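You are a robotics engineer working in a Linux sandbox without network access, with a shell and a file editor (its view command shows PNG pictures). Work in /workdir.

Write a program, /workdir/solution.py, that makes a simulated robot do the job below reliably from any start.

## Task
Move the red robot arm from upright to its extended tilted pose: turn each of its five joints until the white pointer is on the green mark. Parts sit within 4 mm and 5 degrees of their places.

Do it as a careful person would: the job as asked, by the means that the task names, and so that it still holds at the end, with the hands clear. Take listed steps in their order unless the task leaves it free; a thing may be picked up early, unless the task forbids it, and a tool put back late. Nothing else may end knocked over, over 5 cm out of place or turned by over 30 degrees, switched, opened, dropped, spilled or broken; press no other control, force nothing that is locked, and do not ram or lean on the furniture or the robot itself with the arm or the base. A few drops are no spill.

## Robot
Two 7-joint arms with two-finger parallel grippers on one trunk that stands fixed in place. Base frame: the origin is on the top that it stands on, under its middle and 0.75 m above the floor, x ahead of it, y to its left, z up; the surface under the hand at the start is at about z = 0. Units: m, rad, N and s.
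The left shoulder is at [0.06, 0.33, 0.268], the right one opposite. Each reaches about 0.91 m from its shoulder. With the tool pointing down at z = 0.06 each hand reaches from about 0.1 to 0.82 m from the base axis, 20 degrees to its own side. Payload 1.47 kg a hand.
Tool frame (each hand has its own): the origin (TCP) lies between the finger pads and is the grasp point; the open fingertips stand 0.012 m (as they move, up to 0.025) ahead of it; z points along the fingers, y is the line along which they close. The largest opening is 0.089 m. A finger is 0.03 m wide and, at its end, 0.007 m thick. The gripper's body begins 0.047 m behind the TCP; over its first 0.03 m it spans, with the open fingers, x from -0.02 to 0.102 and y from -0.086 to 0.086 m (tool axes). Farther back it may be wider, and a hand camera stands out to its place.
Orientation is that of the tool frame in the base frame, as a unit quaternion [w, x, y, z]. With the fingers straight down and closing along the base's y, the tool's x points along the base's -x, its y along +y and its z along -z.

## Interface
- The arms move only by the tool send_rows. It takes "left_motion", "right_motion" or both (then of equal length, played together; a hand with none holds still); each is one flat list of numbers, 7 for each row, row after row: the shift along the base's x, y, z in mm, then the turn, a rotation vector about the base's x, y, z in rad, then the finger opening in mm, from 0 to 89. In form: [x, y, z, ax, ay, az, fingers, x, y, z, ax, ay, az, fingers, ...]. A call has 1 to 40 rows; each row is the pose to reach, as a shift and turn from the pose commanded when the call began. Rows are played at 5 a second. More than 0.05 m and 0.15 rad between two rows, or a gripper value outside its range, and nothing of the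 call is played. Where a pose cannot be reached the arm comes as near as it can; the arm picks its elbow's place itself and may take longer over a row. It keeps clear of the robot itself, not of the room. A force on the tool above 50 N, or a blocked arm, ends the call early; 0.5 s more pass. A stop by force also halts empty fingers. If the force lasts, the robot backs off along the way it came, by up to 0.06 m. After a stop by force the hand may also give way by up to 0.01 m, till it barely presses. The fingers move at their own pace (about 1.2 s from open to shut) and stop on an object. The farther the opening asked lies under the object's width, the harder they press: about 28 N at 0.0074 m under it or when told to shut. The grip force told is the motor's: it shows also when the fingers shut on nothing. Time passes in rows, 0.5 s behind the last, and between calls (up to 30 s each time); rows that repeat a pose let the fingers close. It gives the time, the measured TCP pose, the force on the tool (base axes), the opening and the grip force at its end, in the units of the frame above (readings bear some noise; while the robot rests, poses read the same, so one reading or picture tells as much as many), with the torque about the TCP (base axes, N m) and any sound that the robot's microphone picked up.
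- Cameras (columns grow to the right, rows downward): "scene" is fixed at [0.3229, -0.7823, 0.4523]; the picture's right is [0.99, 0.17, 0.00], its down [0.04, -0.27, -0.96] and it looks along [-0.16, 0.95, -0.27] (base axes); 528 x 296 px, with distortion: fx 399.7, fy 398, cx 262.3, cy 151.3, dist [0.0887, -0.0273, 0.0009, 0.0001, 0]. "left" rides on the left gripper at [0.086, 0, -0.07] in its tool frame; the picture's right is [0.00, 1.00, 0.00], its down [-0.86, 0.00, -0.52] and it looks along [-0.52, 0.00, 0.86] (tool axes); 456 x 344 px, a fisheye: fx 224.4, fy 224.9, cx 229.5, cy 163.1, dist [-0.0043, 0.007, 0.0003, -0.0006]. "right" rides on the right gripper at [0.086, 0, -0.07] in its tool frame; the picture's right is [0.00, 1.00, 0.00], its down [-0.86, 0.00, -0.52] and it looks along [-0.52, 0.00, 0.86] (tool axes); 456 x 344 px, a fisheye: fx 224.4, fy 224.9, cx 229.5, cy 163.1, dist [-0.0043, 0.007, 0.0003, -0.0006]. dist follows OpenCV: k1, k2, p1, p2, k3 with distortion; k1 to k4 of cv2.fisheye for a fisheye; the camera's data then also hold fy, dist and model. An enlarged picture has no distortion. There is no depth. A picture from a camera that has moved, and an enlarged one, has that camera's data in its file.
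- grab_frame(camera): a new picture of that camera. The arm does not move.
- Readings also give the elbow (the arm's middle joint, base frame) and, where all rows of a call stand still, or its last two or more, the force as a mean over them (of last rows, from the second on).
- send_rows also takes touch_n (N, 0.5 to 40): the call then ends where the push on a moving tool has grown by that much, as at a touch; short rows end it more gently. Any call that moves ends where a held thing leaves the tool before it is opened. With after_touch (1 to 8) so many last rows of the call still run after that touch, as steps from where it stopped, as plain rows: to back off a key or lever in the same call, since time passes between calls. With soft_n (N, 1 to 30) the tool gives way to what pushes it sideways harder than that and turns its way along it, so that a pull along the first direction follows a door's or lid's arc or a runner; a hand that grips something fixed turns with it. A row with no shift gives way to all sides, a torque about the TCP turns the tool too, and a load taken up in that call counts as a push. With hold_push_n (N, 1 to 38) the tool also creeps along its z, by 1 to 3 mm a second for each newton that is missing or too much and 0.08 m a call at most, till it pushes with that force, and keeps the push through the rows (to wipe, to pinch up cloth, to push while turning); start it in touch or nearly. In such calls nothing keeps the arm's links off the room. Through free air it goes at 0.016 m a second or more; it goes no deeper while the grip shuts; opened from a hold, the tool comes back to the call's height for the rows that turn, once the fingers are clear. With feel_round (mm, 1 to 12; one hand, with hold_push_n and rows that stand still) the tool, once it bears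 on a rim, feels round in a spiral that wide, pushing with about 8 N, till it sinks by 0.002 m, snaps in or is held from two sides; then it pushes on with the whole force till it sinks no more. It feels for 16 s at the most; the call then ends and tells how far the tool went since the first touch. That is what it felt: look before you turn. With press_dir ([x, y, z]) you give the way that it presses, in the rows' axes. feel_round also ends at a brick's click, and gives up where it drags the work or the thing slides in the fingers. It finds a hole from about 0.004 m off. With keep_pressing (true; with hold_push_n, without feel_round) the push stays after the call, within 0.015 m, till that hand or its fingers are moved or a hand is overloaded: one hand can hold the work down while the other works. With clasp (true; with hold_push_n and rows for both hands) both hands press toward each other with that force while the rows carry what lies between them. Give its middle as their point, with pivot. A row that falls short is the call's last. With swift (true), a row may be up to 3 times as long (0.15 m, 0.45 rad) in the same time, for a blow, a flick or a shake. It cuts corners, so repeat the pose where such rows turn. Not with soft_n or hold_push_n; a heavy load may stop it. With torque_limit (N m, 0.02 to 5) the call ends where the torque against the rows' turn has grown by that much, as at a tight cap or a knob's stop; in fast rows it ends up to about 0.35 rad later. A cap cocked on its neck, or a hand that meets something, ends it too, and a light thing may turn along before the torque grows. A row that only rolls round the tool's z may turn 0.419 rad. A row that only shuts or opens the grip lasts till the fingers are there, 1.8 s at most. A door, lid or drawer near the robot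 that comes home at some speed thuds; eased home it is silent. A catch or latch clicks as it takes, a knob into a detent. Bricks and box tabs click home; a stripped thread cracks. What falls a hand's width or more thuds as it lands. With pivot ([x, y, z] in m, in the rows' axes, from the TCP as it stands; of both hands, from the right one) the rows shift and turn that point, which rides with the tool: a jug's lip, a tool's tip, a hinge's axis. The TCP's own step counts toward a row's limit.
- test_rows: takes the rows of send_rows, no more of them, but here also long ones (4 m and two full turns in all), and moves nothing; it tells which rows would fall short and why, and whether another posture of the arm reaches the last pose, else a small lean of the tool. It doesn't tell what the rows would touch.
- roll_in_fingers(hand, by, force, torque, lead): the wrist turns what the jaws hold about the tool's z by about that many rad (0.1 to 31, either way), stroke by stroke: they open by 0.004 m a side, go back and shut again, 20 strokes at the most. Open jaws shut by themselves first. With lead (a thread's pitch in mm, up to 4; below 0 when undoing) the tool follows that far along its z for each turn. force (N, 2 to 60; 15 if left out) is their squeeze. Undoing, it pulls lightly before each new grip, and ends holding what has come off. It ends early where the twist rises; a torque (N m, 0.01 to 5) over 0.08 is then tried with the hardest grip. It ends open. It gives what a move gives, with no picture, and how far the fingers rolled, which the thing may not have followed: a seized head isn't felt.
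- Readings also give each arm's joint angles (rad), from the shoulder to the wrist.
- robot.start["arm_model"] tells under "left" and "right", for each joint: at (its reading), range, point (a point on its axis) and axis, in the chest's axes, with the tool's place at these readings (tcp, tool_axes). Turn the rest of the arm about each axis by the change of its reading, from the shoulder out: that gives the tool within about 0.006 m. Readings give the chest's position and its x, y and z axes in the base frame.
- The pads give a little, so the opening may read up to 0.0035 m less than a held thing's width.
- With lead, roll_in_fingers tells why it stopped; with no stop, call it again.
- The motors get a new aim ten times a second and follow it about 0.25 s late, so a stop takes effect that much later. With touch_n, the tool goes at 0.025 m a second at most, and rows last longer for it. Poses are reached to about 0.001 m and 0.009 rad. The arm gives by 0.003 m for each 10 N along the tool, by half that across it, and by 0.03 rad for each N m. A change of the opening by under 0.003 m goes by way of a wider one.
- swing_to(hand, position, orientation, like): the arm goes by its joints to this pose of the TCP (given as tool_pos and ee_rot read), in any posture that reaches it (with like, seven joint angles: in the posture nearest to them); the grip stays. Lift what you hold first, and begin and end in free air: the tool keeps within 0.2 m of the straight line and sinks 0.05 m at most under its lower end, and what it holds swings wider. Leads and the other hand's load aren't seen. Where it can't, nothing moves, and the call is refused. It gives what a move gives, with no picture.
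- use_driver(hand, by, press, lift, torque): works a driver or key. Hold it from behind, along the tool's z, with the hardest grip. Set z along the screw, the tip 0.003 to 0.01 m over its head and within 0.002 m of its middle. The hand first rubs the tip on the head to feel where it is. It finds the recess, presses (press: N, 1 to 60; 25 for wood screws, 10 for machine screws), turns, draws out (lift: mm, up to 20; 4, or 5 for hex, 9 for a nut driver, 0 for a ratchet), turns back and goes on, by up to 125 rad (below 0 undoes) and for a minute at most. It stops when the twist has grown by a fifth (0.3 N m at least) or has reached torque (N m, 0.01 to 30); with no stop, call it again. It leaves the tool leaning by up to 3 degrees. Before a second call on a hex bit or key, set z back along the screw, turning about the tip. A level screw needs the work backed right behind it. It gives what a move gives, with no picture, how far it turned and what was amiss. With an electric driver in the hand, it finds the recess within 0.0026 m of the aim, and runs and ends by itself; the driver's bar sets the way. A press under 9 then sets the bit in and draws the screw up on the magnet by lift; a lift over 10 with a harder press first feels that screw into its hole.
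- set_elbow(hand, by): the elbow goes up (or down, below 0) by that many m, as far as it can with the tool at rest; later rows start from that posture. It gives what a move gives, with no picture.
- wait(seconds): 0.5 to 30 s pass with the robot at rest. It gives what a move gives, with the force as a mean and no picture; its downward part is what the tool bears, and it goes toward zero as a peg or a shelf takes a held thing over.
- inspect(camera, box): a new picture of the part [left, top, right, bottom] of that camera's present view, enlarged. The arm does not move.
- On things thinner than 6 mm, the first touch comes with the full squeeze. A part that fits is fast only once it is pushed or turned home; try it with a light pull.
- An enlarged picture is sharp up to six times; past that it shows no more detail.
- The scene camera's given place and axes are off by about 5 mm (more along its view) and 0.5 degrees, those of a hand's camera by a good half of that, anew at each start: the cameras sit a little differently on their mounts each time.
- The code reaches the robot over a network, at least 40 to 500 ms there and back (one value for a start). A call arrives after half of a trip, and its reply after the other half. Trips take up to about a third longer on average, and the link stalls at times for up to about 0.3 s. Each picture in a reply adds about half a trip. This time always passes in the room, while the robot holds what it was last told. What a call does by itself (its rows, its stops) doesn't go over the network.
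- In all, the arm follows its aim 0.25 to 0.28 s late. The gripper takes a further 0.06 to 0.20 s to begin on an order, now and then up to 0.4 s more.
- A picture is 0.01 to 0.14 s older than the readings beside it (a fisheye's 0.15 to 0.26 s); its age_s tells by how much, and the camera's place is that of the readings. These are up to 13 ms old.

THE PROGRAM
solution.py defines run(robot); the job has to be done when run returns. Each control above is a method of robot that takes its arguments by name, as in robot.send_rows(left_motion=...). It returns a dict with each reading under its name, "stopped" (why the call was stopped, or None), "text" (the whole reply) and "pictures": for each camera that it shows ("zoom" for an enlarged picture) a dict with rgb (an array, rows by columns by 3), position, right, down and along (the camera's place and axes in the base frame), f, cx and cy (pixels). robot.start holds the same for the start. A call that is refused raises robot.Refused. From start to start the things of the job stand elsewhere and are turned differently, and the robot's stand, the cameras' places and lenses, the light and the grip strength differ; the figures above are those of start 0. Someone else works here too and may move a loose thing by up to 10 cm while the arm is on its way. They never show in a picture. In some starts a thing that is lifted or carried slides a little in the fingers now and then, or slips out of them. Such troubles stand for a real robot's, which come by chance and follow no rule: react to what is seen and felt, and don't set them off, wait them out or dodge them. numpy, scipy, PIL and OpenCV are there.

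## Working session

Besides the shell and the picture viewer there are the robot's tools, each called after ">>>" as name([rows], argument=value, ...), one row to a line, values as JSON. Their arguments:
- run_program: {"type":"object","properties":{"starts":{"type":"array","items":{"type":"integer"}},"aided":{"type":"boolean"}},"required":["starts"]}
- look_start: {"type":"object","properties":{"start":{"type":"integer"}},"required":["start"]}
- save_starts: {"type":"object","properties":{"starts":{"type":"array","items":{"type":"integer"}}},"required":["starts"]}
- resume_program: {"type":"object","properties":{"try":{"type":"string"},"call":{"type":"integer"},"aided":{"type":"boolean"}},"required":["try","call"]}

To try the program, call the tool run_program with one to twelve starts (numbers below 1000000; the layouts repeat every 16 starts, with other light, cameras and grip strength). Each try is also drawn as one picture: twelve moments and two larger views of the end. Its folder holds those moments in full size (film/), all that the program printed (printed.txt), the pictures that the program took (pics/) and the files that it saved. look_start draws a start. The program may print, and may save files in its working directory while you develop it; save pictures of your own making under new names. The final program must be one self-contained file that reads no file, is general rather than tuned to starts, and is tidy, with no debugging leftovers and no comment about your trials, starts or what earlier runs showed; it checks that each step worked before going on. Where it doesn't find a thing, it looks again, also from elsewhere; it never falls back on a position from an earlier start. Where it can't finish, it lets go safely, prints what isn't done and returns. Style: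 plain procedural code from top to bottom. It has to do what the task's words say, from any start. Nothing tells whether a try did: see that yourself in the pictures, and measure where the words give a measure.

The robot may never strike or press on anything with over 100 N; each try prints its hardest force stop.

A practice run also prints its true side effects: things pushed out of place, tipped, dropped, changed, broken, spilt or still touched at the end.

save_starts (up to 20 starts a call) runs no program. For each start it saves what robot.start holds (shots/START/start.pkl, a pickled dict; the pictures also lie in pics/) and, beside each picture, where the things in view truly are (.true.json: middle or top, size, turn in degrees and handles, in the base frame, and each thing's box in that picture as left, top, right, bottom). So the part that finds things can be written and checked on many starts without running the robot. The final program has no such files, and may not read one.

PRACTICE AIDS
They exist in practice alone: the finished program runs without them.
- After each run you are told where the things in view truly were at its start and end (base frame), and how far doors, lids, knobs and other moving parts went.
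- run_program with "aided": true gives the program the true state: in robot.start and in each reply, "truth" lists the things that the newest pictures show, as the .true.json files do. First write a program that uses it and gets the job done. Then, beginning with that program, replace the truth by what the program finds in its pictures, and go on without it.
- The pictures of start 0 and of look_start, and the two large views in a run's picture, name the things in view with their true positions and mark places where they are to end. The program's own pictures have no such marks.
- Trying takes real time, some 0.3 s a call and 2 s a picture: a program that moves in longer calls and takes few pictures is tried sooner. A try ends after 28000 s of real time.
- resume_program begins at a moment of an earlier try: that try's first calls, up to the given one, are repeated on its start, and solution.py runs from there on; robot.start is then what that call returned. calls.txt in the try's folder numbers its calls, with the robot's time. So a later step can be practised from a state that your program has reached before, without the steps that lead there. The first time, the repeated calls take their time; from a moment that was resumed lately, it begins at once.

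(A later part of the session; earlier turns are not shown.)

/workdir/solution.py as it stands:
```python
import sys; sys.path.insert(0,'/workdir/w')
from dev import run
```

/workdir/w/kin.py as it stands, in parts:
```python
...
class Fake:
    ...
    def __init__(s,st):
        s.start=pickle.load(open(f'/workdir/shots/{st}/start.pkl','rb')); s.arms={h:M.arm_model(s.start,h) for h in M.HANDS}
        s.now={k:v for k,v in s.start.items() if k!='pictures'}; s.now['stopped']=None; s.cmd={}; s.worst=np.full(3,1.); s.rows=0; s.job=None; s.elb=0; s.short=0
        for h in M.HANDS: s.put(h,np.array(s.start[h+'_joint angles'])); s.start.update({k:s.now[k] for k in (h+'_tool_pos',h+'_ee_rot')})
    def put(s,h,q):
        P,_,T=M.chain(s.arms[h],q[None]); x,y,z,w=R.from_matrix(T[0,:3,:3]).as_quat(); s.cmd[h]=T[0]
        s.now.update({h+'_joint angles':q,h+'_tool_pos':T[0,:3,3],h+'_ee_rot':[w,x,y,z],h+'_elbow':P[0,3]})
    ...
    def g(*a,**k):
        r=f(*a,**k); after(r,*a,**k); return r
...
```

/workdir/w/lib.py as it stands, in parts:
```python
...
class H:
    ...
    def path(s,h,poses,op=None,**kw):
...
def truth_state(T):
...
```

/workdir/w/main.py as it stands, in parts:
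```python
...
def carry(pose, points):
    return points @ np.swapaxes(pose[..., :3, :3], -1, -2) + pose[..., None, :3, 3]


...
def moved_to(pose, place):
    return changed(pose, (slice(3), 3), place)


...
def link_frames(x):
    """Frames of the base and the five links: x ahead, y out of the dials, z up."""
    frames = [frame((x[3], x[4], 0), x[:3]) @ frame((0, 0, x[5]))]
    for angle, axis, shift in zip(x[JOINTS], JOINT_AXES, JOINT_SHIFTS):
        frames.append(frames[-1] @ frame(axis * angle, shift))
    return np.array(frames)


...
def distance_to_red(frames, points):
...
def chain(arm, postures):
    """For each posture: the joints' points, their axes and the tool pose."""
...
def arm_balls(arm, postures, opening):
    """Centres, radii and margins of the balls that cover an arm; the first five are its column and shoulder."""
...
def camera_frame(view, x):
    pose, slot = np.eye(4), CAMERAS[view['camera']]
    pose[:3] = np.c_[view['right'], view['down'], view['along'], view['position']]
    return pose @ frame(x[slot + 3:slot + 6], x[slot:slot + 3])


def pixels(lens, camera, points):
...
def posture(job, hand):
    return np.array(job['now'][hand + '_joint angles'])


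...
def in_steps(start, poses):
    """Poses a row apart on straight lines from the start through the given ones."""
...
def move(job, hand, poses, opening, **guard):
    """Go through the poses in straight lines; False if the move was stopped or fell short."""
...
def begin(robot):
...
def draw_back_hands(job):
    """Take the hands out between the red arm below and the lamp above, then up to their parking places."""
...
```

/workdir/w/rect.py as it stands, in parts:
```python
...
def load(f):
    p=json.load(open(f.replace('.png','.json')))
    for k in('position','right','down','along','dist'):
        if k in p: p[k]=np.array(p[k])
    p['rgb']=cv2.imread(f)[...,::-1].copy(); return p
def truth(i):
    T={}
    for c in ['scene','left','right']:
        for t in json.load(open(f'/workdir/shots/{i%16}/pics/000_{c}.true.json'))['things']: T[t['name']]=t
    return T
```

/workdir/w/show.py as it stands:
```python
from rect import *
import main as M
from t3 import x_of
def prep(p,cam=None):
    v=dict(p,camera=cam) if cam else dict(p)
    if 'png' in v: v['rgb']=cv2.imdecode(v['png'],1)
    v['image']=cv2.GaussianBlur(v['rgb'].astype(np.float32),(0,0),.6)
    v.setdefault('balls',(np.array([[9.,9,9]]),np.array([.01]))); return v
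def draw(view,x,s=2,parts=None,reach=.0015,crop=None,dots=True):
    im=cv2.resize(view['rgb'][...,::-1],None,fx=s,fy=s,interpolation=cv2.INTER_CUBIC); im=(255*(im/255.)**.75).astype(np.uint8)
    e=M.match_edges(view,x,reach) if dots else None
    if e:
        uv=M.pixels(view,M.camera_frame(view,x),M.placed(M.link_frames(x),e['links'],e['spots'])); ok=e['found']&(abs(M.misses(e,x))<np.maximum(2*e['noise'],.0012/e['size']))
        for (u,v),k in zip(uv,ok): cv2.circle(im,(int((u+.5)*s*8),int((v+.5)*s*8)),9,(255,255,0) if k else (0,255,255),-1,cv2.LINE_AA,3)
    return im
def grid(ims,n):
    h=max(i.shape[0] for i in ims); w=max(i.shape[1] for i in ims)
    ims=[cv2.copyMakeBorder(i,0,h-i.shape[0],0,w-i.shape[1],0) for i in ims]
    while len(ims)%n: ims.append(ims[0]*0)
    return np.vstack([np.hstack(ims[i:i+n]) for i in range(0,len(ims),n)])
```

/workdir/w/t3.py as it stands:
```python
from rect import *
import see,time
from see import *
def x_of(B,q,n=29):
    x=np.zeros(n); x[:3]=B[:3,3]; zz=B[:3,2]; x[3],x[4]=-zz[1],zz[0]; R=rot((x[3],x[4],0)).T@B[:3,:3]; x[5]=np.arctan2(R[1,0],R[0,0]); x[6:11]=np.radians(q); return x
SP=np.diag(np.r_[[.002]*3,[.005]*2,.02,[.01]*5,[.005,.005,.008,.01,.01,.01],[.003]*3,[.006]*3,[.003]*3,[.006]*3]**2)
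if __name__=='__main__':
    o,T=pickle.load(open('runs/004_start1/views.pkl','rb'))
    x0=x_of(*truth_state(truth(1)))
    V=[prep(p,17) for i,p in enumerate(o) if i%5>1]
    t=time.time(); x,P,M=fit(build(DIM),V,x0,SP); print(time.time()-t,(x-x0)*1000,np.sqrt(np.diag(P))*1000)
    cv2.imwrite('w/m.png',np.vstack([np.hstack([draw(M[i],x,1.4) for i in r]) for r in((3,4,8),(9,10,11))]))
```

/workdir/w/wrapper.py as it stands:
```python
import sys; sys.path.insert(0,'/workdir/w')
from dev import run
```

View /tmp/m.png

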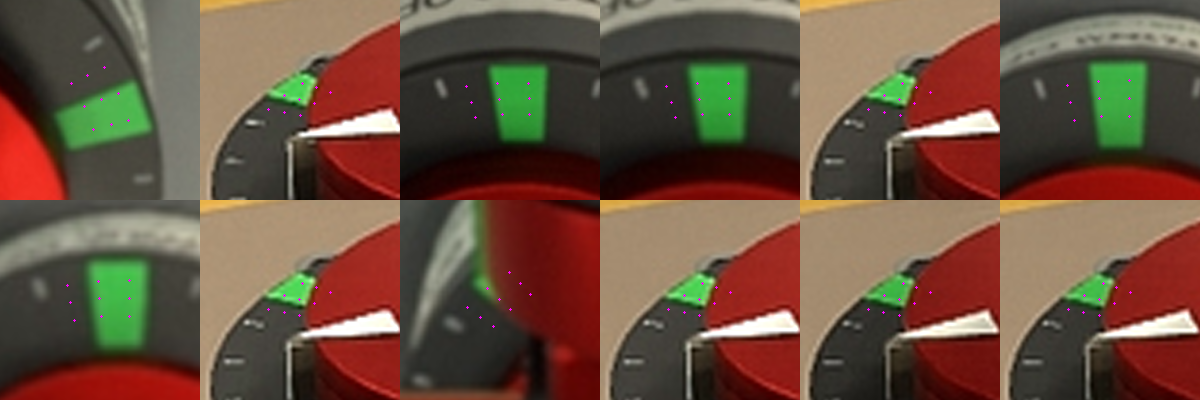

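```bash
cd /workdir; cat > w/t18.py <<'E'
from show import *
import sys,glob
np.set_printoptions(precision=1,suppress=True,linewidth=250)
for f in [g for a in sys.argv[1:] for g in sorted(glob.glob('runs/'+a+'/log.pkl'))]:
    L=[e for e in pickle.load(open(f,'rb')) if e['ok'] and e['true'] is not None]
    print(f[5:16],' '.join('%.1f'%np.degrees((e['x'][5]-e['true'][5]+np.pi)%(2*np.pi)-np.pi) for e in L)[:130])
E
python w/t18.py '013_*' '014_*'; grep -m8 "fit\|LOOK" runs/014_start31/log.txt | cut -c1-140
```

```text
013_start20 -0.8 -0.1 0.0 0.1 0.1 0.1 0.4 0.4 0.0 0.0 -0.1 0.0 0.1 0.1 0.0 0.1 0.2 0.3 0.3 -0.2 -0.2 0.0 0.1
013_start23 -0.7 -0.3 -0.2 -0.2 -0.1 -0.3 -0.3 -0.1 -0.1 -0.2 -0.2 0.1 0.1 0.2 0.2 0.1 0.1 -0.1 -0.2 -0.2 -0.3
013_start24 0.5 -0.1 -0.1 -0.1 -0.0 -0.1 -0.1 -0.1 -0.1 -0.1 -0.2 -0.2 -0.4 -0.5 -0.5 -0.4 -0.3 -0.3 -0.3 -0.1 -0.0 -0.3 -0.2 -0.4 -0.3
013_start25 -0.8 5.7 -9.9 -0.2 -0.0 0.1 0.1 0.2 0.1 0.1 -0.2 -0.1 -0.1 0.0 0.1 0.1 -0.0 -0.0 -0.0 0.0 -0.0 -0.0 0.2 0.3 -0.3 -0.3 -0.3 -0.2 -0
013_start26 0.2 0.1 0.2 0.1 0.0 -0.1 0.0 0.1 0.1 0.3 0.3 0.3 0.2 0.3 0.4 0.7 0.5 0.4 0.2
013_start27 -0.4 -0.1 0.0 -0.0 0.1 -0.3 -0.3 -0.3 -0.2 -0.1 -0.0 0.1 0.1 0.1 -0.4 -0.3 -0.1 -0.1
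014_start29 -0.5 -0.2 -0.1 -0.0 -0.1 -0.0 -0.0 -0.1 0.0 0.0 0.2 0.3 0.1 0.1 0.1 0.0 0.0 0.2 0.2 0.2 0.2 0.1 0.1 0.1 0.1 0.1 0.0 0.1
014_start31 5.2 4.4 4.0 3.9 3.9 3.6 3.5 3.3 3.1 2.4 2.3 2.0 1.6 1.4 1.4 1.7 1.4 1.4 1.2
014_start32 -1.0 -0.4 -0.1 0.1 0.1 0.1 0.3 0.3 0.1 0.3 0.3 0.4 0.2 0.1 0.1 0.1 0.1 0.2 0.1 0.0 0.1
014_start33 -0.1 -0.1 -0.1 -0.1 -0.2 -0.2 -0.2 -0.2 -0.1 -0.2 -0.3 -0.2 0.0 0.0 -0.1 -0.0 0.0 0.0 0.2 0.2 -0.2 -0.2 0.2 0.1
014_start34 -0.2 -0.1 0.0 0.1 0.1 0.2 0.1 0.1 0.1 0.0 0.1 0.1 0.2 0.5 0.5 0.3 0.3 0.3 0.4 0.4 0.3 0.3 0.5 0.4 0.5 0.4 0.3 0.2
014_start35 0.6 0.4 0.3 0.3 0.2 0.3 0.3 0.2 0.2 0.2 0.2 0.4 0.3 0.4 0.1 0.1 -0.2 -0.0 -0.1 -0.1 -0.1 0.1
014_start44 0.5 0.6 0.6 0.6 0.6 0.3 0.4 0.1 0.0 -0.2 -0.2 0.0 0.1 -0.1 -0.2 -0.0
014_start46 -1.7 -0.9 -0.6 -0.3 -0.2 -0.2 -0.1 -0.1 -0.1 -0.1 -0.1 -0.0 -0.1 -0.1 -0.1 -0.1 -0.2 -0.2 -0.1 -0.1 -0.1 -0.2 -0.2
  fit 3 views reach 0.025 agree [470 264 215 251  73 136] of [678 487 519 474 109 193] ok True 2.0s
  fit 3 views reach 0.025 agree [367 207 145 206  60 119] of [677 490 522 474 110 193] ok False 1.9s
  fit 3 views reach 0.025 agree [305 148 183 156  27  36] of [646 487 497 465 102 188] ok False 1.7s
  fit 3 views reach 0.025 agree [88 40 39 52 25  9] of [714 490 489 522  58 238] ok False 1.5s
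LOOK None b [218.5 -55.   15.5] tilt [ 0.3 -0.2] yaw 215.4 q [45.4 -0.1 -0.1 -0.5  0. ] marks [45.  0.  0.  0.  0.] [0 0 0 0 0] sd [1.4 1.1 
  fit 4 views reach 0.008 agree [292 317 536 365  44  19] of [409 382 613 432  49  33] ok True 1.2s
LOOK True b [216.8 -58.2  15.9] tilt [ 0.  -0.2] yaw 214.5 q [46.1 -0.1 -0.1 -1.1  0. ] marks [ -4.  -35.   50.5  16.5  15. ] [2 2 2 0 0] sd
  fit 4 views reach 0.008 agree [391 489 553 519  90  90] of [590 592 603 575 100 110] ok True 1.3s
```

```bash
cd /workdir; grep "LOOK\|TRUE" runs/014_start31/log.txt | sed 's/marks.*//; s/ \+/ /g' | cut -c1-210 | head -8; cat > w/t19.py <<'E'
from show import *
L=pickle.load(open('runs/014_start31/log.pkl','rb'))
e=L[5]; ims=[draw(prep(v),e['x'],1) for v in e['views']]+[draw(prep(v),L[0]['x'],1) for v in L[0]['views'][:2]]
ims=[cv2.resize(i,None,fx=420/max(i.shape[:2]),fy=420/max(i.shape[:2]),interpolation=cv2.INTER_AREA) for i in ims]
cv2.imwrite('/tmp/m.png',grid(ims,3))
for e in L[:1]+L[4:8]: print(np.round(e['x'][11:].reshape(3,6)*1000,0).astype(int).tolist())
E
python w/t19.py
```

```text
LOOK None b [218.5 -55. 15.5] tilt [ 0.3 -0.2] yaw 215.4 q [45.4 -0.1 -0.1 -0.5 0. ] 
 TRUE b [217.1 -57.9 16. ] tilt [-0. -0.] yaw -149.9 q [50.1 -0. -0.4 -2. -0.1] | err b [ 1.4 2.9 -0.5] tilt [ 0.3 -0.2] yaw 5.2 q [-4.7 -0.1 0.3 1.5 0.1] tip [2.1 0.8 0. ]
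LOOK True b [216.8 -58.2 15.9] tilt [ 0. -0.2] yaw 214.5 q [46.1 -0.1 -0.1 -1.1 0. ] 
 TRUE b [217.1 -57.9 16. ] tilt [-0. -0.] yaw -149.9 q [50.1 -0. -0.4 -2. -0.1] | err b [-0.3 -0.3 -0.1] tilt [ 0. -0.2] yaw 4.4 q [-4. -0.1 0.3 0.9 0.1] tip [ 0. -0.8 0.9]
LOOK True b [216.6 -57.9 16.1] tilt [-0. -0.2] yaw 214.2 q [46.2 -0.1 -0.2 -1.8 0.1] 
 TRUE b [217.1 -57.9 16. ] tilt [-0. -0.] yaw -149.9 q [50.1 -0. -0.4 -2. -0.1] | err b [-0.5 0. 0.1] tilt [-0. -0.2] yaw 4.0 q [-3.9 -0.1 0.2 0.2 0.2] tip [-0.8 -0.1 0.6]
LOOK True b [216.9 -57.8 16.2] tilt [-0. -0.3] yaw 214.0 q [46.5 -0.1 -0.2 -1.9 -0.2] 
 TRUE b [217.1 -57.9 16. ] tilt [-0. -0.] yaw -149.9 q [50.1 -0. -0.4 -2. -0.1] | err b [-0.2 0.1 0.2] tilt [-0. -0.2] yaw 3.9 q [-3.6 -0.1 0.2 0.1 -0.1] tip [-0.5 -0.1 0.4]
[[2, 0, -3, 2, 7, -1], [0, 0, -1, 1, 0, 0], [-1, -2, -3, 3, -2, 0]]
[[3, -1, -6, 4, 6, -1], [-1, 0, 3, -3, -1, -2], [0, -2, -5, 4, -1, 1]]
[[3, -1, -7, 4, 7, 0], [-2, 0, 3, -2, -1, -1], [1, -3, -5, 3, -1, 0]]
[[3, -1, -7, 4, 7, 0], [-2, 0, 3, -3, -1, -1], [0, -3, -5, 3, -1, 0]]
[[4, 0, -8, 5, 6, 0], [-2, -1, 2, -3, 0, -1], [-1, -3, -5, 3, 0, -1]]
```

View /tmp/m.png

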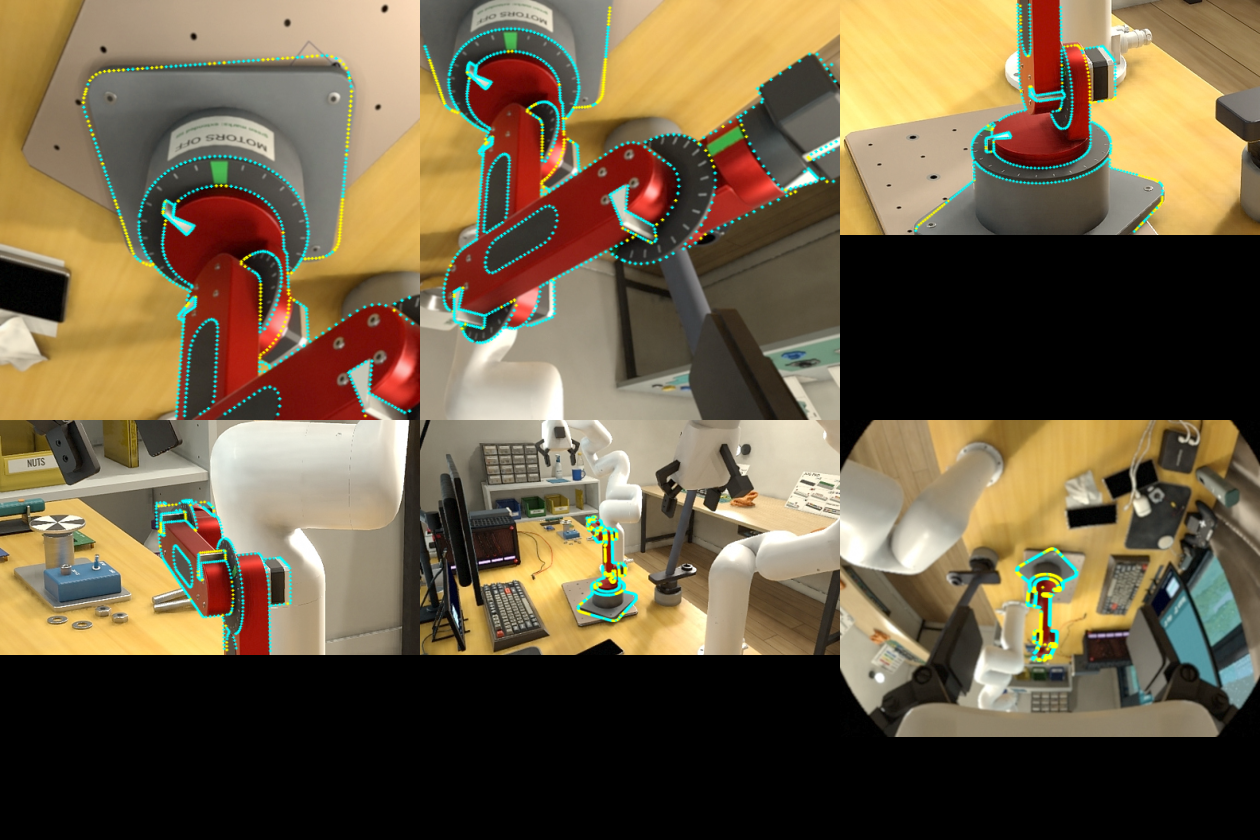

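```bash
cd /workdir; head -7 runs/014_start31/log.txt | cut -c1-170; for f in runs/01[234]_*/log.txt; do echo -n "${f:5:11} "; grep -m1 TRUE $f | sed 's/.*q \[\([^]]*\)\] | err.*/\1/'; done | sed 's/ \+/ /g' | paste - - ; cat > w/t20.py <<'E'
from kin import *
np.set_printoptions(precision=2)
for st in range(16):
    r=Fake(st); job=M.begin(r); x=x_of(*truth_state(truth(st)),29); F=M.link_frames(x); W=[]
    def note(h,Q):
        c,rad,_=M.arm_balls(job['arms'][h],Q,.089); g=M.distance_to_red(F,c)-rad; i,k=np.unravel_index(g.argmin(),g.shape); W.append((g.min(),h,k,Q[i],len(W)))
    r.note=note
    def swing_to(hand,position,orientation,like):
        note(hand,np.linspace(r.now[hand+'_joint angles'],like,30)); r.put(hand,np.array(like)); return dict(r.now)
    r.swing_to=swing_to
    M.draw_back_hands(job); w=min(W,key=lambda w:w[0]); print(st,'%.0f'%(1000*w[0]),*w[1:],[round(1000*w[0]) for w in W])
E
python w/t20.py
```

```text
   #1 t4 send_rows right [0.26, -0.3002, 0.4503] F[0.2, 0.0, 1.2] open 0.0886 q[-0.7 -0.9  0.3  2.   0.3  2.   2.8] rows 15  
   #2 t6 swing_to right [0.2505, -0.3835, 0.4698] F[0.1, -0.4, 1.2] open 0.0886 q[ 1.  -1.1 -0.5  1.9 -0.3  2.1  2.1] like-miss 0.11  
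   #3 t11 send_rows left [0.2605, 0.3001, 0.4507] F[-0.1, -0.3, -0.1] open 0.0885 q[ 0.6 -0.8 -0.2  2.  -0.2  1.9 -2.7] rows 20  
   #4 t17 swing_to left [0.2504, 0.3839, 0.4699] F[0.5, 0.3, 0.2] open 0.0885 q[ 1.  -1.1 -0.5  1.9 -0.3  2.1  2.1] like-miss 0.11  
  fit 3 views reach 0.025 agree [470 264 215 251  73 136] of [678 487 519 474 109 193] ok True 2.0s
  fit 3 views reach 0.025 agree [367 207 145 206  60 119] of [677 490 522 474 110 193] ok False 1.9s
  fit 3 views reach 0.025 agree [305 148 183 156  27  36] of [646 487 497 465 102 188] ok False 1.7s
012_start12 45. -0.5 -0.3 -0.2 -0. 	012_start4/ 45.7 -0.8 -0.4 -0.2 -0. 
012_start5/ 45. -0. -0.4 -0.1 -0. 	012_start6/ 44.4 -0.6 -0.4 -0.2 0. 
013_start20 45. -0.8 -0.4 -0.2 -0. 	013_start23 45. -0. -0.4 -0.1 -0. 
013_start24 45.2 -0.9 -0.4 -0.2 -0. 	013_start25 45. -0. -0.4 -0.1 -0. 
013_start26 45. -0. -0.4 -0.1 -0. 	013_start27 45. -0.2 -0.2 -0.1 0. 
014_start29 45. -0. -0.4 -0.1 -0. 	014_start31 50.1 -0. -0.4 -2. -0.1
014_start32 45. -0. -0.4 -0.1 -0. 	014_start33 45. -0. -0.4 -0.1 -0. 
014_start34 45. -0. -0.4 -0.1 -0. 	014_start35 45. -0. -0.4 -0.1 -0. 
014_start44 45. -0.5 -0.3 -0.2 -0. 	014_start46 45. -0. -0.4 -0.1 -0. 
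0 58 right 33 [ 1.2  -0.95 -0.56  2.28 -0.45  1.71 -2.37] 0 [58, 115, 115, 115]
1 50 left 17 [ 1.06 -0.59 -0.42  2.19 -0.23  1.51 -2.42] 0 [50, 115, 115, 115]
2 48 right 35 [ 0.62 -0.25  0.02  1.96  0.    1.42 -2.51] 2 [115, 115, 48, 115]
3 51 left 19 [ 0.95 -1.08 -0.38  2.4  -0.34  1.78 -2.45] 0 [51, 98, 115, 115]
4 107 right 3 [ 0.62 -0.99 -0.24  2.41 -0.2   1.7  -2.68] 2 [115, 115, 107, 108]
5 49 right 31 [ 0.76 -0.49 -0.    2.17 -0.    1.46 -2.39] 2 [115, 115, 49, 115]
6 57 left 19 [ 1.56 -0.75 -0.85  2.06 -0.54  1.62 -2.31] 0 [57, 115, 115, 115]
7 58 right 35 [ 0.76 -0.32  0.    2.03  0.    1.43 -2.38] 2 [96, 96, 58, 115]
8 47 right 35 [ 0.66 -0.22  0.    1.94 -0.    1.42 -2.48] 2 [115, 115, 47, 115]
9 59 right 35 [ 0.42 -0.19  0.17  1.9   0.03  1.42 -2.56] 2 [115, 115, 59, 115]
10 68 right 35 [ 0.94 -1.08 -0.37  2.4  -0.33  1.78 -2.46] 0 [68, 73, 115, 115]
11 70 left 19 [ 0.93 -1.08 -0.37  2.4  -0.33  1.77 -2.46] 2 [115, 115, 70, 99]
12 52 right 35 [ 1.05 -0.8  -0.42  2.29 -0.3   1.6  -2.4 ] 0 [52, 115, 115, 115]
13 35 right 31 [ 0.8  -0.35 -0.15  2.05 -0.05  1.43 -2.48] 2 [115, 115, 35, 115]
14 58 left 19 [ 0.61 -0.11  0.04  1.83  0.    1.42 -2.49] 2 [115, 115, 58, 115]
15 55 right 2 [ 1.3  -0.9  -0.67  2.14 -0.51  1.75 -2.4 ] 0 [55, 55, 82, 115]
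```

>>> save_starts(starts=[31,47,63,44,60,36,52,35,51,26,42,43])

```text
shots/31: start.pkl, pics/000_scene.true.json, pics/000_right.true.json, pics/000_left.true.json
shots/47: start.pkl, pics/000_scene.true.json, pics/000_right.true.json, pics/000_left.true.json
shots/63: start.pkl, pics/000_scene.true.json, pics/000_right.true.json, pics/000_left.true.json
shots/44: start.pkl, pics/000_scene.true.json, pics/000_right.true.json, pics/000_left.true.json
shots/60: start.pkl, pics/000_scene.true.json, pics/000_right.true.json, pics/000_left.true.json
shots/36: start.pkl, pics/000_scene.true.json, pics/000_right.true.json, pics/000_left.true.json
shots/52: start.pkl, pics/000_scene.true.json, pics/000_right.true.json, pics/000_left.true.json
shots/35: start.pkl, pics/000_scene.true.json, pics/000_right.true.json, pics/000_left.true.json
shots/51: start.pkl, pics/000_scene.true.json, pics/000_right.true.json, pics/000_left.true.json
shots/26: start.pkl, pics/000_scene.true.json, pics/000_right.true.json, pics/000_left.true.json
shots/42: start.pkl, pics/000_scene.true.json, pics/000_right.true.json, pics/000_left.true.json
shots/43: start.pkl, pics/000_scene.true.json, pics/000_right.true.json, pics/000_left.true.json
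```

```bash
cd /workdir; sed -i 's/for st in range(16):/for st in map(int,sys.argv[1:]):/; s/^    M.draw_back_hands(job); w=/    print([np.round(r.start[h+"_joint angles"],1).tolist() for h in M.HANDS],[np.round(r.start[h+"_tool_pos"],2).tolist() for h in M.HANDS]); M.draw_back_hands(job); w=/' w/t20.py; python w/t20.py 15 31 47 63; ls runs/014_start31/film | head -3
```

```text
[[0.8, -0.3, 0.1, 1.8, 0.0, 1.6, -2.3], [1.3, -0.9, -0.7, 2.1, -0.5, 1.8, -2.4]] [[0.32, 0.04, 0.39], [0.36, -0.29, 0.38]]
15 55 right 2 [ 1.3  -0.9  -0.67  2.14 -0.51  1.75 -2.4 ] 0 [55, 55, 82, 115]
[[0.8, -0.2, 0.1, 1.8, 0.0, 1.6, -2.3], [-0.4, -0.3, 0.1, 2.0, 0.0, 1.4, 2.9]] [[0.32, 0.02, 0.41], [0.45, -0.42, 0.33]]
31 14 right 3 [-0.35 -0.27  0.11  1.98  0.03  1.43  2.89] 0 [14, 17, 78, 115]
[[0.8, -0.3, 0.1, 1.9, 0.0, 1.6, -2.3], [1.1, -0.6, -0.9, 2.1, -0.5, 1.5, -2.8]] [[0.32, 0.04, 0.39], [0.44, -0.38, 0.31]]
47 52 right 4 [ 0.89 -1.06 -0.35  2.4  -0.31  1.76 -2.49] 0 [52, 53, 83, 115]
[[0.7, -0.3, -0.0, 2.0, -0.0, 1.4, -2.5], [1.3, -0.8, -0.7, 2.2, -0.5, 1.6, -2.4]] [[0.38, 0.09, 0.35], [0.38, -0.27, 0.33]]
63 55 right 2 [ 1.27 -0.79 -0.7   2.16 -0.47  1.63 -2.43] 0 [55, 55, 115, 115]
00_0s.png
01_19s.png
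02_43s.png
```

```bash
cd /workdir; cat > w/t21.py <<'E'
from show import *
from kin import Fake
r=Fake(31); job=M.begin(r); x=x_of(*truth_state(truth(31)),29); ims=[]
st=pickle.load(open('shots/31/start.pkl','rb'))
c,rad,_=M.arm_balls(job['arms']['right'],np.array([st['right_joint angles']]),.089)
print(np.round(c[0,:8],3),M.carry(M.link_frames(x)[5],np.array([[.056,.016,0],[.056,-.016,0]])))
for cam in ('scene','right','left'):
    v=prep(st['pictures'][cam],cam); C=M.camera_frame(v,x); im=cv2.resize(v['rgb'][...,::-1],None,fx=2,fy=2,interpolation=cv2.INTER_CUBIC)
    for p,q in zip(c[0,:8],rad[:8]):
        d=p-C[:3,3]; n=np.linalg.norm(d); a=np.cross(d,[0,0,1]); a/=np.linalg.norm(a); b=np.cross(d/n,a); t=np.linspace(0,6.3,60)[:,None]
        for u in M.pixels(v,C,p-d/n*q*q/n+q*np.sqrt(1-(q/n)**2)*(a*np.cos(t)+b*np.sin(t))): cv2.circle(im,tuple((u*2).astype(int)),1,(255,0,255),-1)
    ims.append(im)
cv2.imwrite('/tmp/m.png',np.hstack([ims[0][:,300:1000],ims[2][:592,150:800]]))
E
python w/t21.py
```

```text
[[ 0.1 -0.3  0.1]
 [ 0.1 -0.3  0.2]
 [ 0.1 -0.3  0.3]
 [ 0.1 -0.3  0.3]
 [ 0.1 -0.3  0.2]
 [ 0.1 -0.3  0.4]
 [ 0.  -0.3  0.4]
 [ 0.  -0.3  0.5]] [[ 0.2 -0.3  0.3]
 [ 0.1 -0.3  0.3]]
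```

View /tmp/m.png

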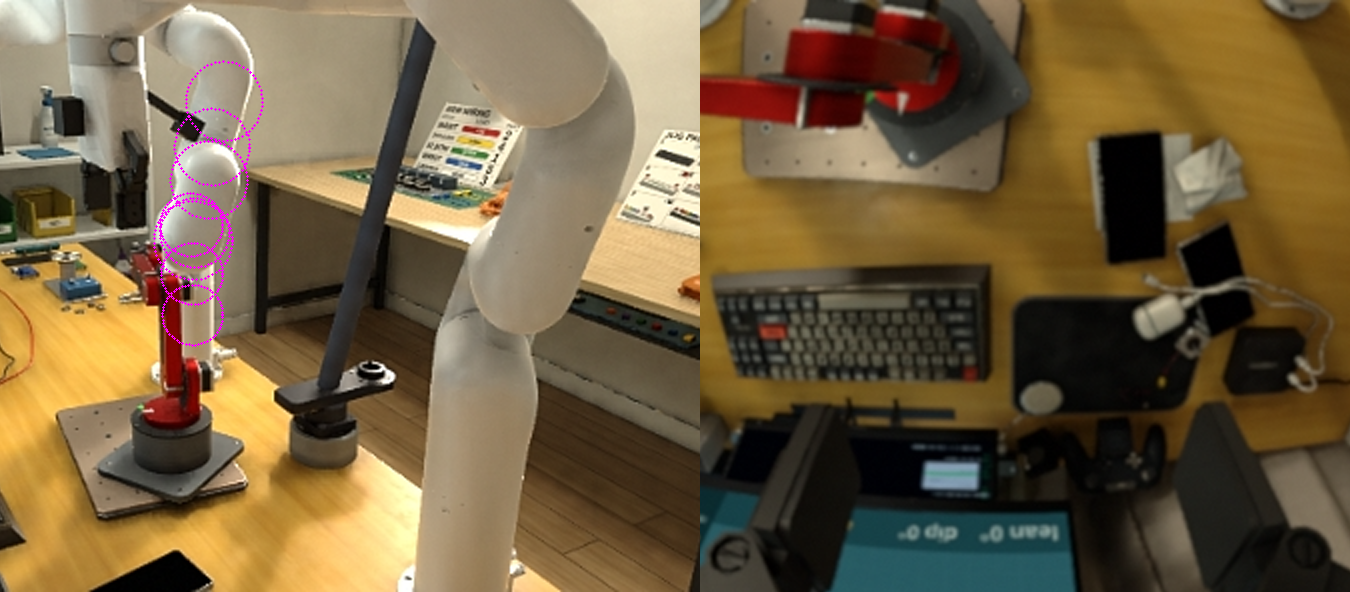

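```bash
cd /workdir; cat > w/exp2.py <<'E'
import sys,pickle; sys.path.insert(0,'/workdir/w')
import numpy as np, main as M
from lib import truth_state
from t3 import x_of
from scipy.spatial.transform import Rotation as R
np.set_printoptions(precision=2,suppress=True,linewidth=200)
T={}
def run(robot):
    job=M.begin(robot); hand='right'; arm=job['arms'][hand]; out=open('log.txt','w')
    def note():
        for r in (robot.start if not T else {},robot.grab_frame(camera='scene')):
            for t in r.get('truth',[]): T[t['name']]=t
        x=x_of(*truth_state(T),29); q=M.posture(job,hand); c,rad,_=M.arm_balls(arm,q[None],.089); g=M.distance_to_red(M.link_frames(x),c[0])-rad
        P,A,_=M.chain(arm,q[None]); tips=M.carry(M.link_frames(x)[5],np.array([[.056,.016,0],[.056,-.016,0]]))-P[0,1]; a=arm['inward']*A[0,1]
        print(q[:3],np.degrees(x[6:11]),g[2:7]*1000,g.argmin(),'tips',tips@a*1000,tips@np.cross([0,0,1],a)*1000,file=out,flush=True)
    note()
    x,y,_=job['aim'][hand][:3,3]
    steps=M.in_steps(job['aim'][hand],[M.moved_to(job['aim'][hand],p) for p in ((x,y,.345),(.26,-.3,.345),(.26,-.3,.45))])
    for p in steps[1::2]: M.move(job,hand,[p],.089); note()
    for like in np.linspace(M.posture(job,hand),M.PARK,14)[1:]:
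        pose=M.chain(arm,like[None])[2][0]; x,y,z,w=R.from_matrix(pose[:3,:3]).as_quat().tolist()
        job['now']=robot.swing_to(hand=hand,position=pose[:3,3].tolist(),orientation=[w,x,y,z],like=like.tolist()); note()
E
echo "import sys; sys.path.insert(0,'/workdir/w'); from exp2 import run" > solution.py
```

```text
(no output)
```

>>> run_program(starts=[31], aided=true)

```text
start 31: the program crashed; ended at 0 s after 1 calls; force stops 0; side effects: none; picture: runs/017_start31/film.png
truly, at the start (base frame, m): robot arm middle [0.217, -0.058, 0.051], turned 30.0 degrees; upper door latch middle [0.429, -0.565, 0.184], turned to 0.0 degrees (shut 0.0, open 90.0); forearm middle [0.225, -0.117, 0.271], turned to -0.4 degrees (shut -30.0, open 80.0); upper arm middle [0.216, -0.057, 0.21], turned to -0.0 degrees (shut -70.0, open 25.0); wrist middle [0.184, -0.187, 0.27], turned to -0.1 degrees (shut -90.0, open 60.0); computer side door middle [0.562, -0.572, 0.106], turned to 0.0 degrees (shut 0.0, open 50.0); monitor middle [0.624, -0.173, 0.347], turned to 0.0 degrees (shut -12.0, open 12.0); right arrow key middle [0.472, -0.356, 0.03], slid to -0.0 (shut 0.0, open 0.004); down arrow key middle [0.472, -0.337, 0.03], slid to -0.0 (shut 0.0, open 0.004); up arrow key middle [0.491, -0.337, 0.032], slid to -0.0 (shut 0.0, open 0.004); page down key middle [0.529, -0.355, 0.034], slid to -0.0 (shut 0.0, open 0.004); lamp arm middle [0.692, -0.496, 0.517], turned to 0.0 degrees (shut -10.0, open 30.0); page up key middle [0.548, -0.355, 0.036], slid to -0.0 (shut 0.0, open 0.004); left arrow key middle [0.472, -0.318, 0.03], slid to -0.0 (shut 0.0, open 0.004); end key middle [0.529, -0.336, 0.034], slid to -0.0 (shut 0.0, open 0.004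); arm turret middle [0.198, -0.053, 0.121], turned to 45.0 degrees (shut -100.0, open 100.0)
truly, at the end (base frame, m): robot arm middle [0.217, -0.058, 0.051], turned 30.0 degrees; upper door latch middle [0.429, -0.565, 0.184], turned to 0.0 degrees (shut 0.0, open 90.0); forearm middle [0.225, -0.117, 0.271], turned to -0.4 degrees (shut -30.0, open 80.0); upper arm middle [0.216, -0.057, 0.21], turned to -0.0 degrees (shut -70.0, open 25.0); wrist middle [0.184, -0.187, 0.27], turned to -0.1 degrees (shut -90.0, open 60.0); computer side door middle [0.562, -0.572, 0.106], turned to 0.0 degrees (shut 0.0, open 50.0); monitor middle [0.624, -0.173, 0.347], turned to 0.0 degrees (shut -12.0, open 12.0); right arrow key middle [0.472, -0.356, 0.03], slid to -0.0 (shut 0.0, open 0.004); down arrow key middle [0.472, -0.337, 0.03], slid to -0.0 (shut 0.0, open 0.004); up arrow key middle [0.491, -0.337, 0.032], slid to -0.0 (shut 0.0, open 0.004); page down key middle [0.529, -0.355, 0.034], slid to -0.0 (shut 0.0, open 0.004); lamp arm middle [0.692, -0.496, 0.517], turned to 0.0 degrees (shut -10.0, open 30.0); page up key middle [0.548, -0.355, 0.036], slid to -0.0 (shut 0.0, open 0.004); left arrow key middle [0.472, -0.318, 0.03], slid to -0.0 (shut 0.0, open 0.004); end key middle [0.529, -0.336, 0.034], slid to -0.0 (shut 0.0, open 0.004); arm turret middle [0.198, -0.053, 0.121], turned to 45.0 degrees (shut -100.0, open 100.0)
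truly, parts that move: upper door latch turns from 0 (shut) to 90 (open) degrees: 0 at the start, 0 to 0 on the way, 0 at the end; forearm turns from -30 (shut) to 80 (open) degrees: -0.4 at the start, -0.4 to -0.4 on the way, -0.4 at the end; upper arm turns from -70 (shut) to 25 (open) degrees: -0 at the start, -0 to -0 on the way, -0 at the end; wrist turns from -90 (shut) to 60 (open) degrees: -0.1 at the start, -0.1 to -0.1 on the way, -0.1 at the end; computer side door turns from 0 (shut) to 50 (open) degrees: 0 at the start, 0 to 0 on the way, 0 at the end; monitor turns from -12 (shut) to 12 (open) degrees: 0 at the start, 0 to 0 on the way, 0 at the end; right arrow key slides from 0 (shut) to 4 (open) mm: -0 at the start, -0 to -0 on the way, -0 at the end; down arrow key slides from 0 (shut) to 4 (open) mm: -0 at the start, -0 to -0 on the way, -0 at the end
Traceback (most recent call last):
  File "/workdir/w/exp2.py", line 16, in run
    note()
    ~~~~^^
  File "/workdir/w/exp2.py", line 13, in note
    x=x_of(*truth_state(T),29); q=M.posture(job,hand); c,rad,_=M.arm_balls(arm,q[None],.089); g=M.distance_to_red(M.link_frames(x),c[0])-rad
            ~~~~~~~~~~~^^^
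  File "/workdir/w/lib.py", line 72, in truth_state
    S,E,W,G=[np.array(T[n]['pivot']) for n in['upper arm','forearm','wrist','gripper']]
                      ~^^^
KeyError: 'gripper'
```

```bash
cd /workdir; cp w/wrapper.py solution.py; sed 's/ \+/ /g' runs/016_start31/log.txt
```

```text
sed: can't read runs/016_start31/log.txt: No such file or directory
```

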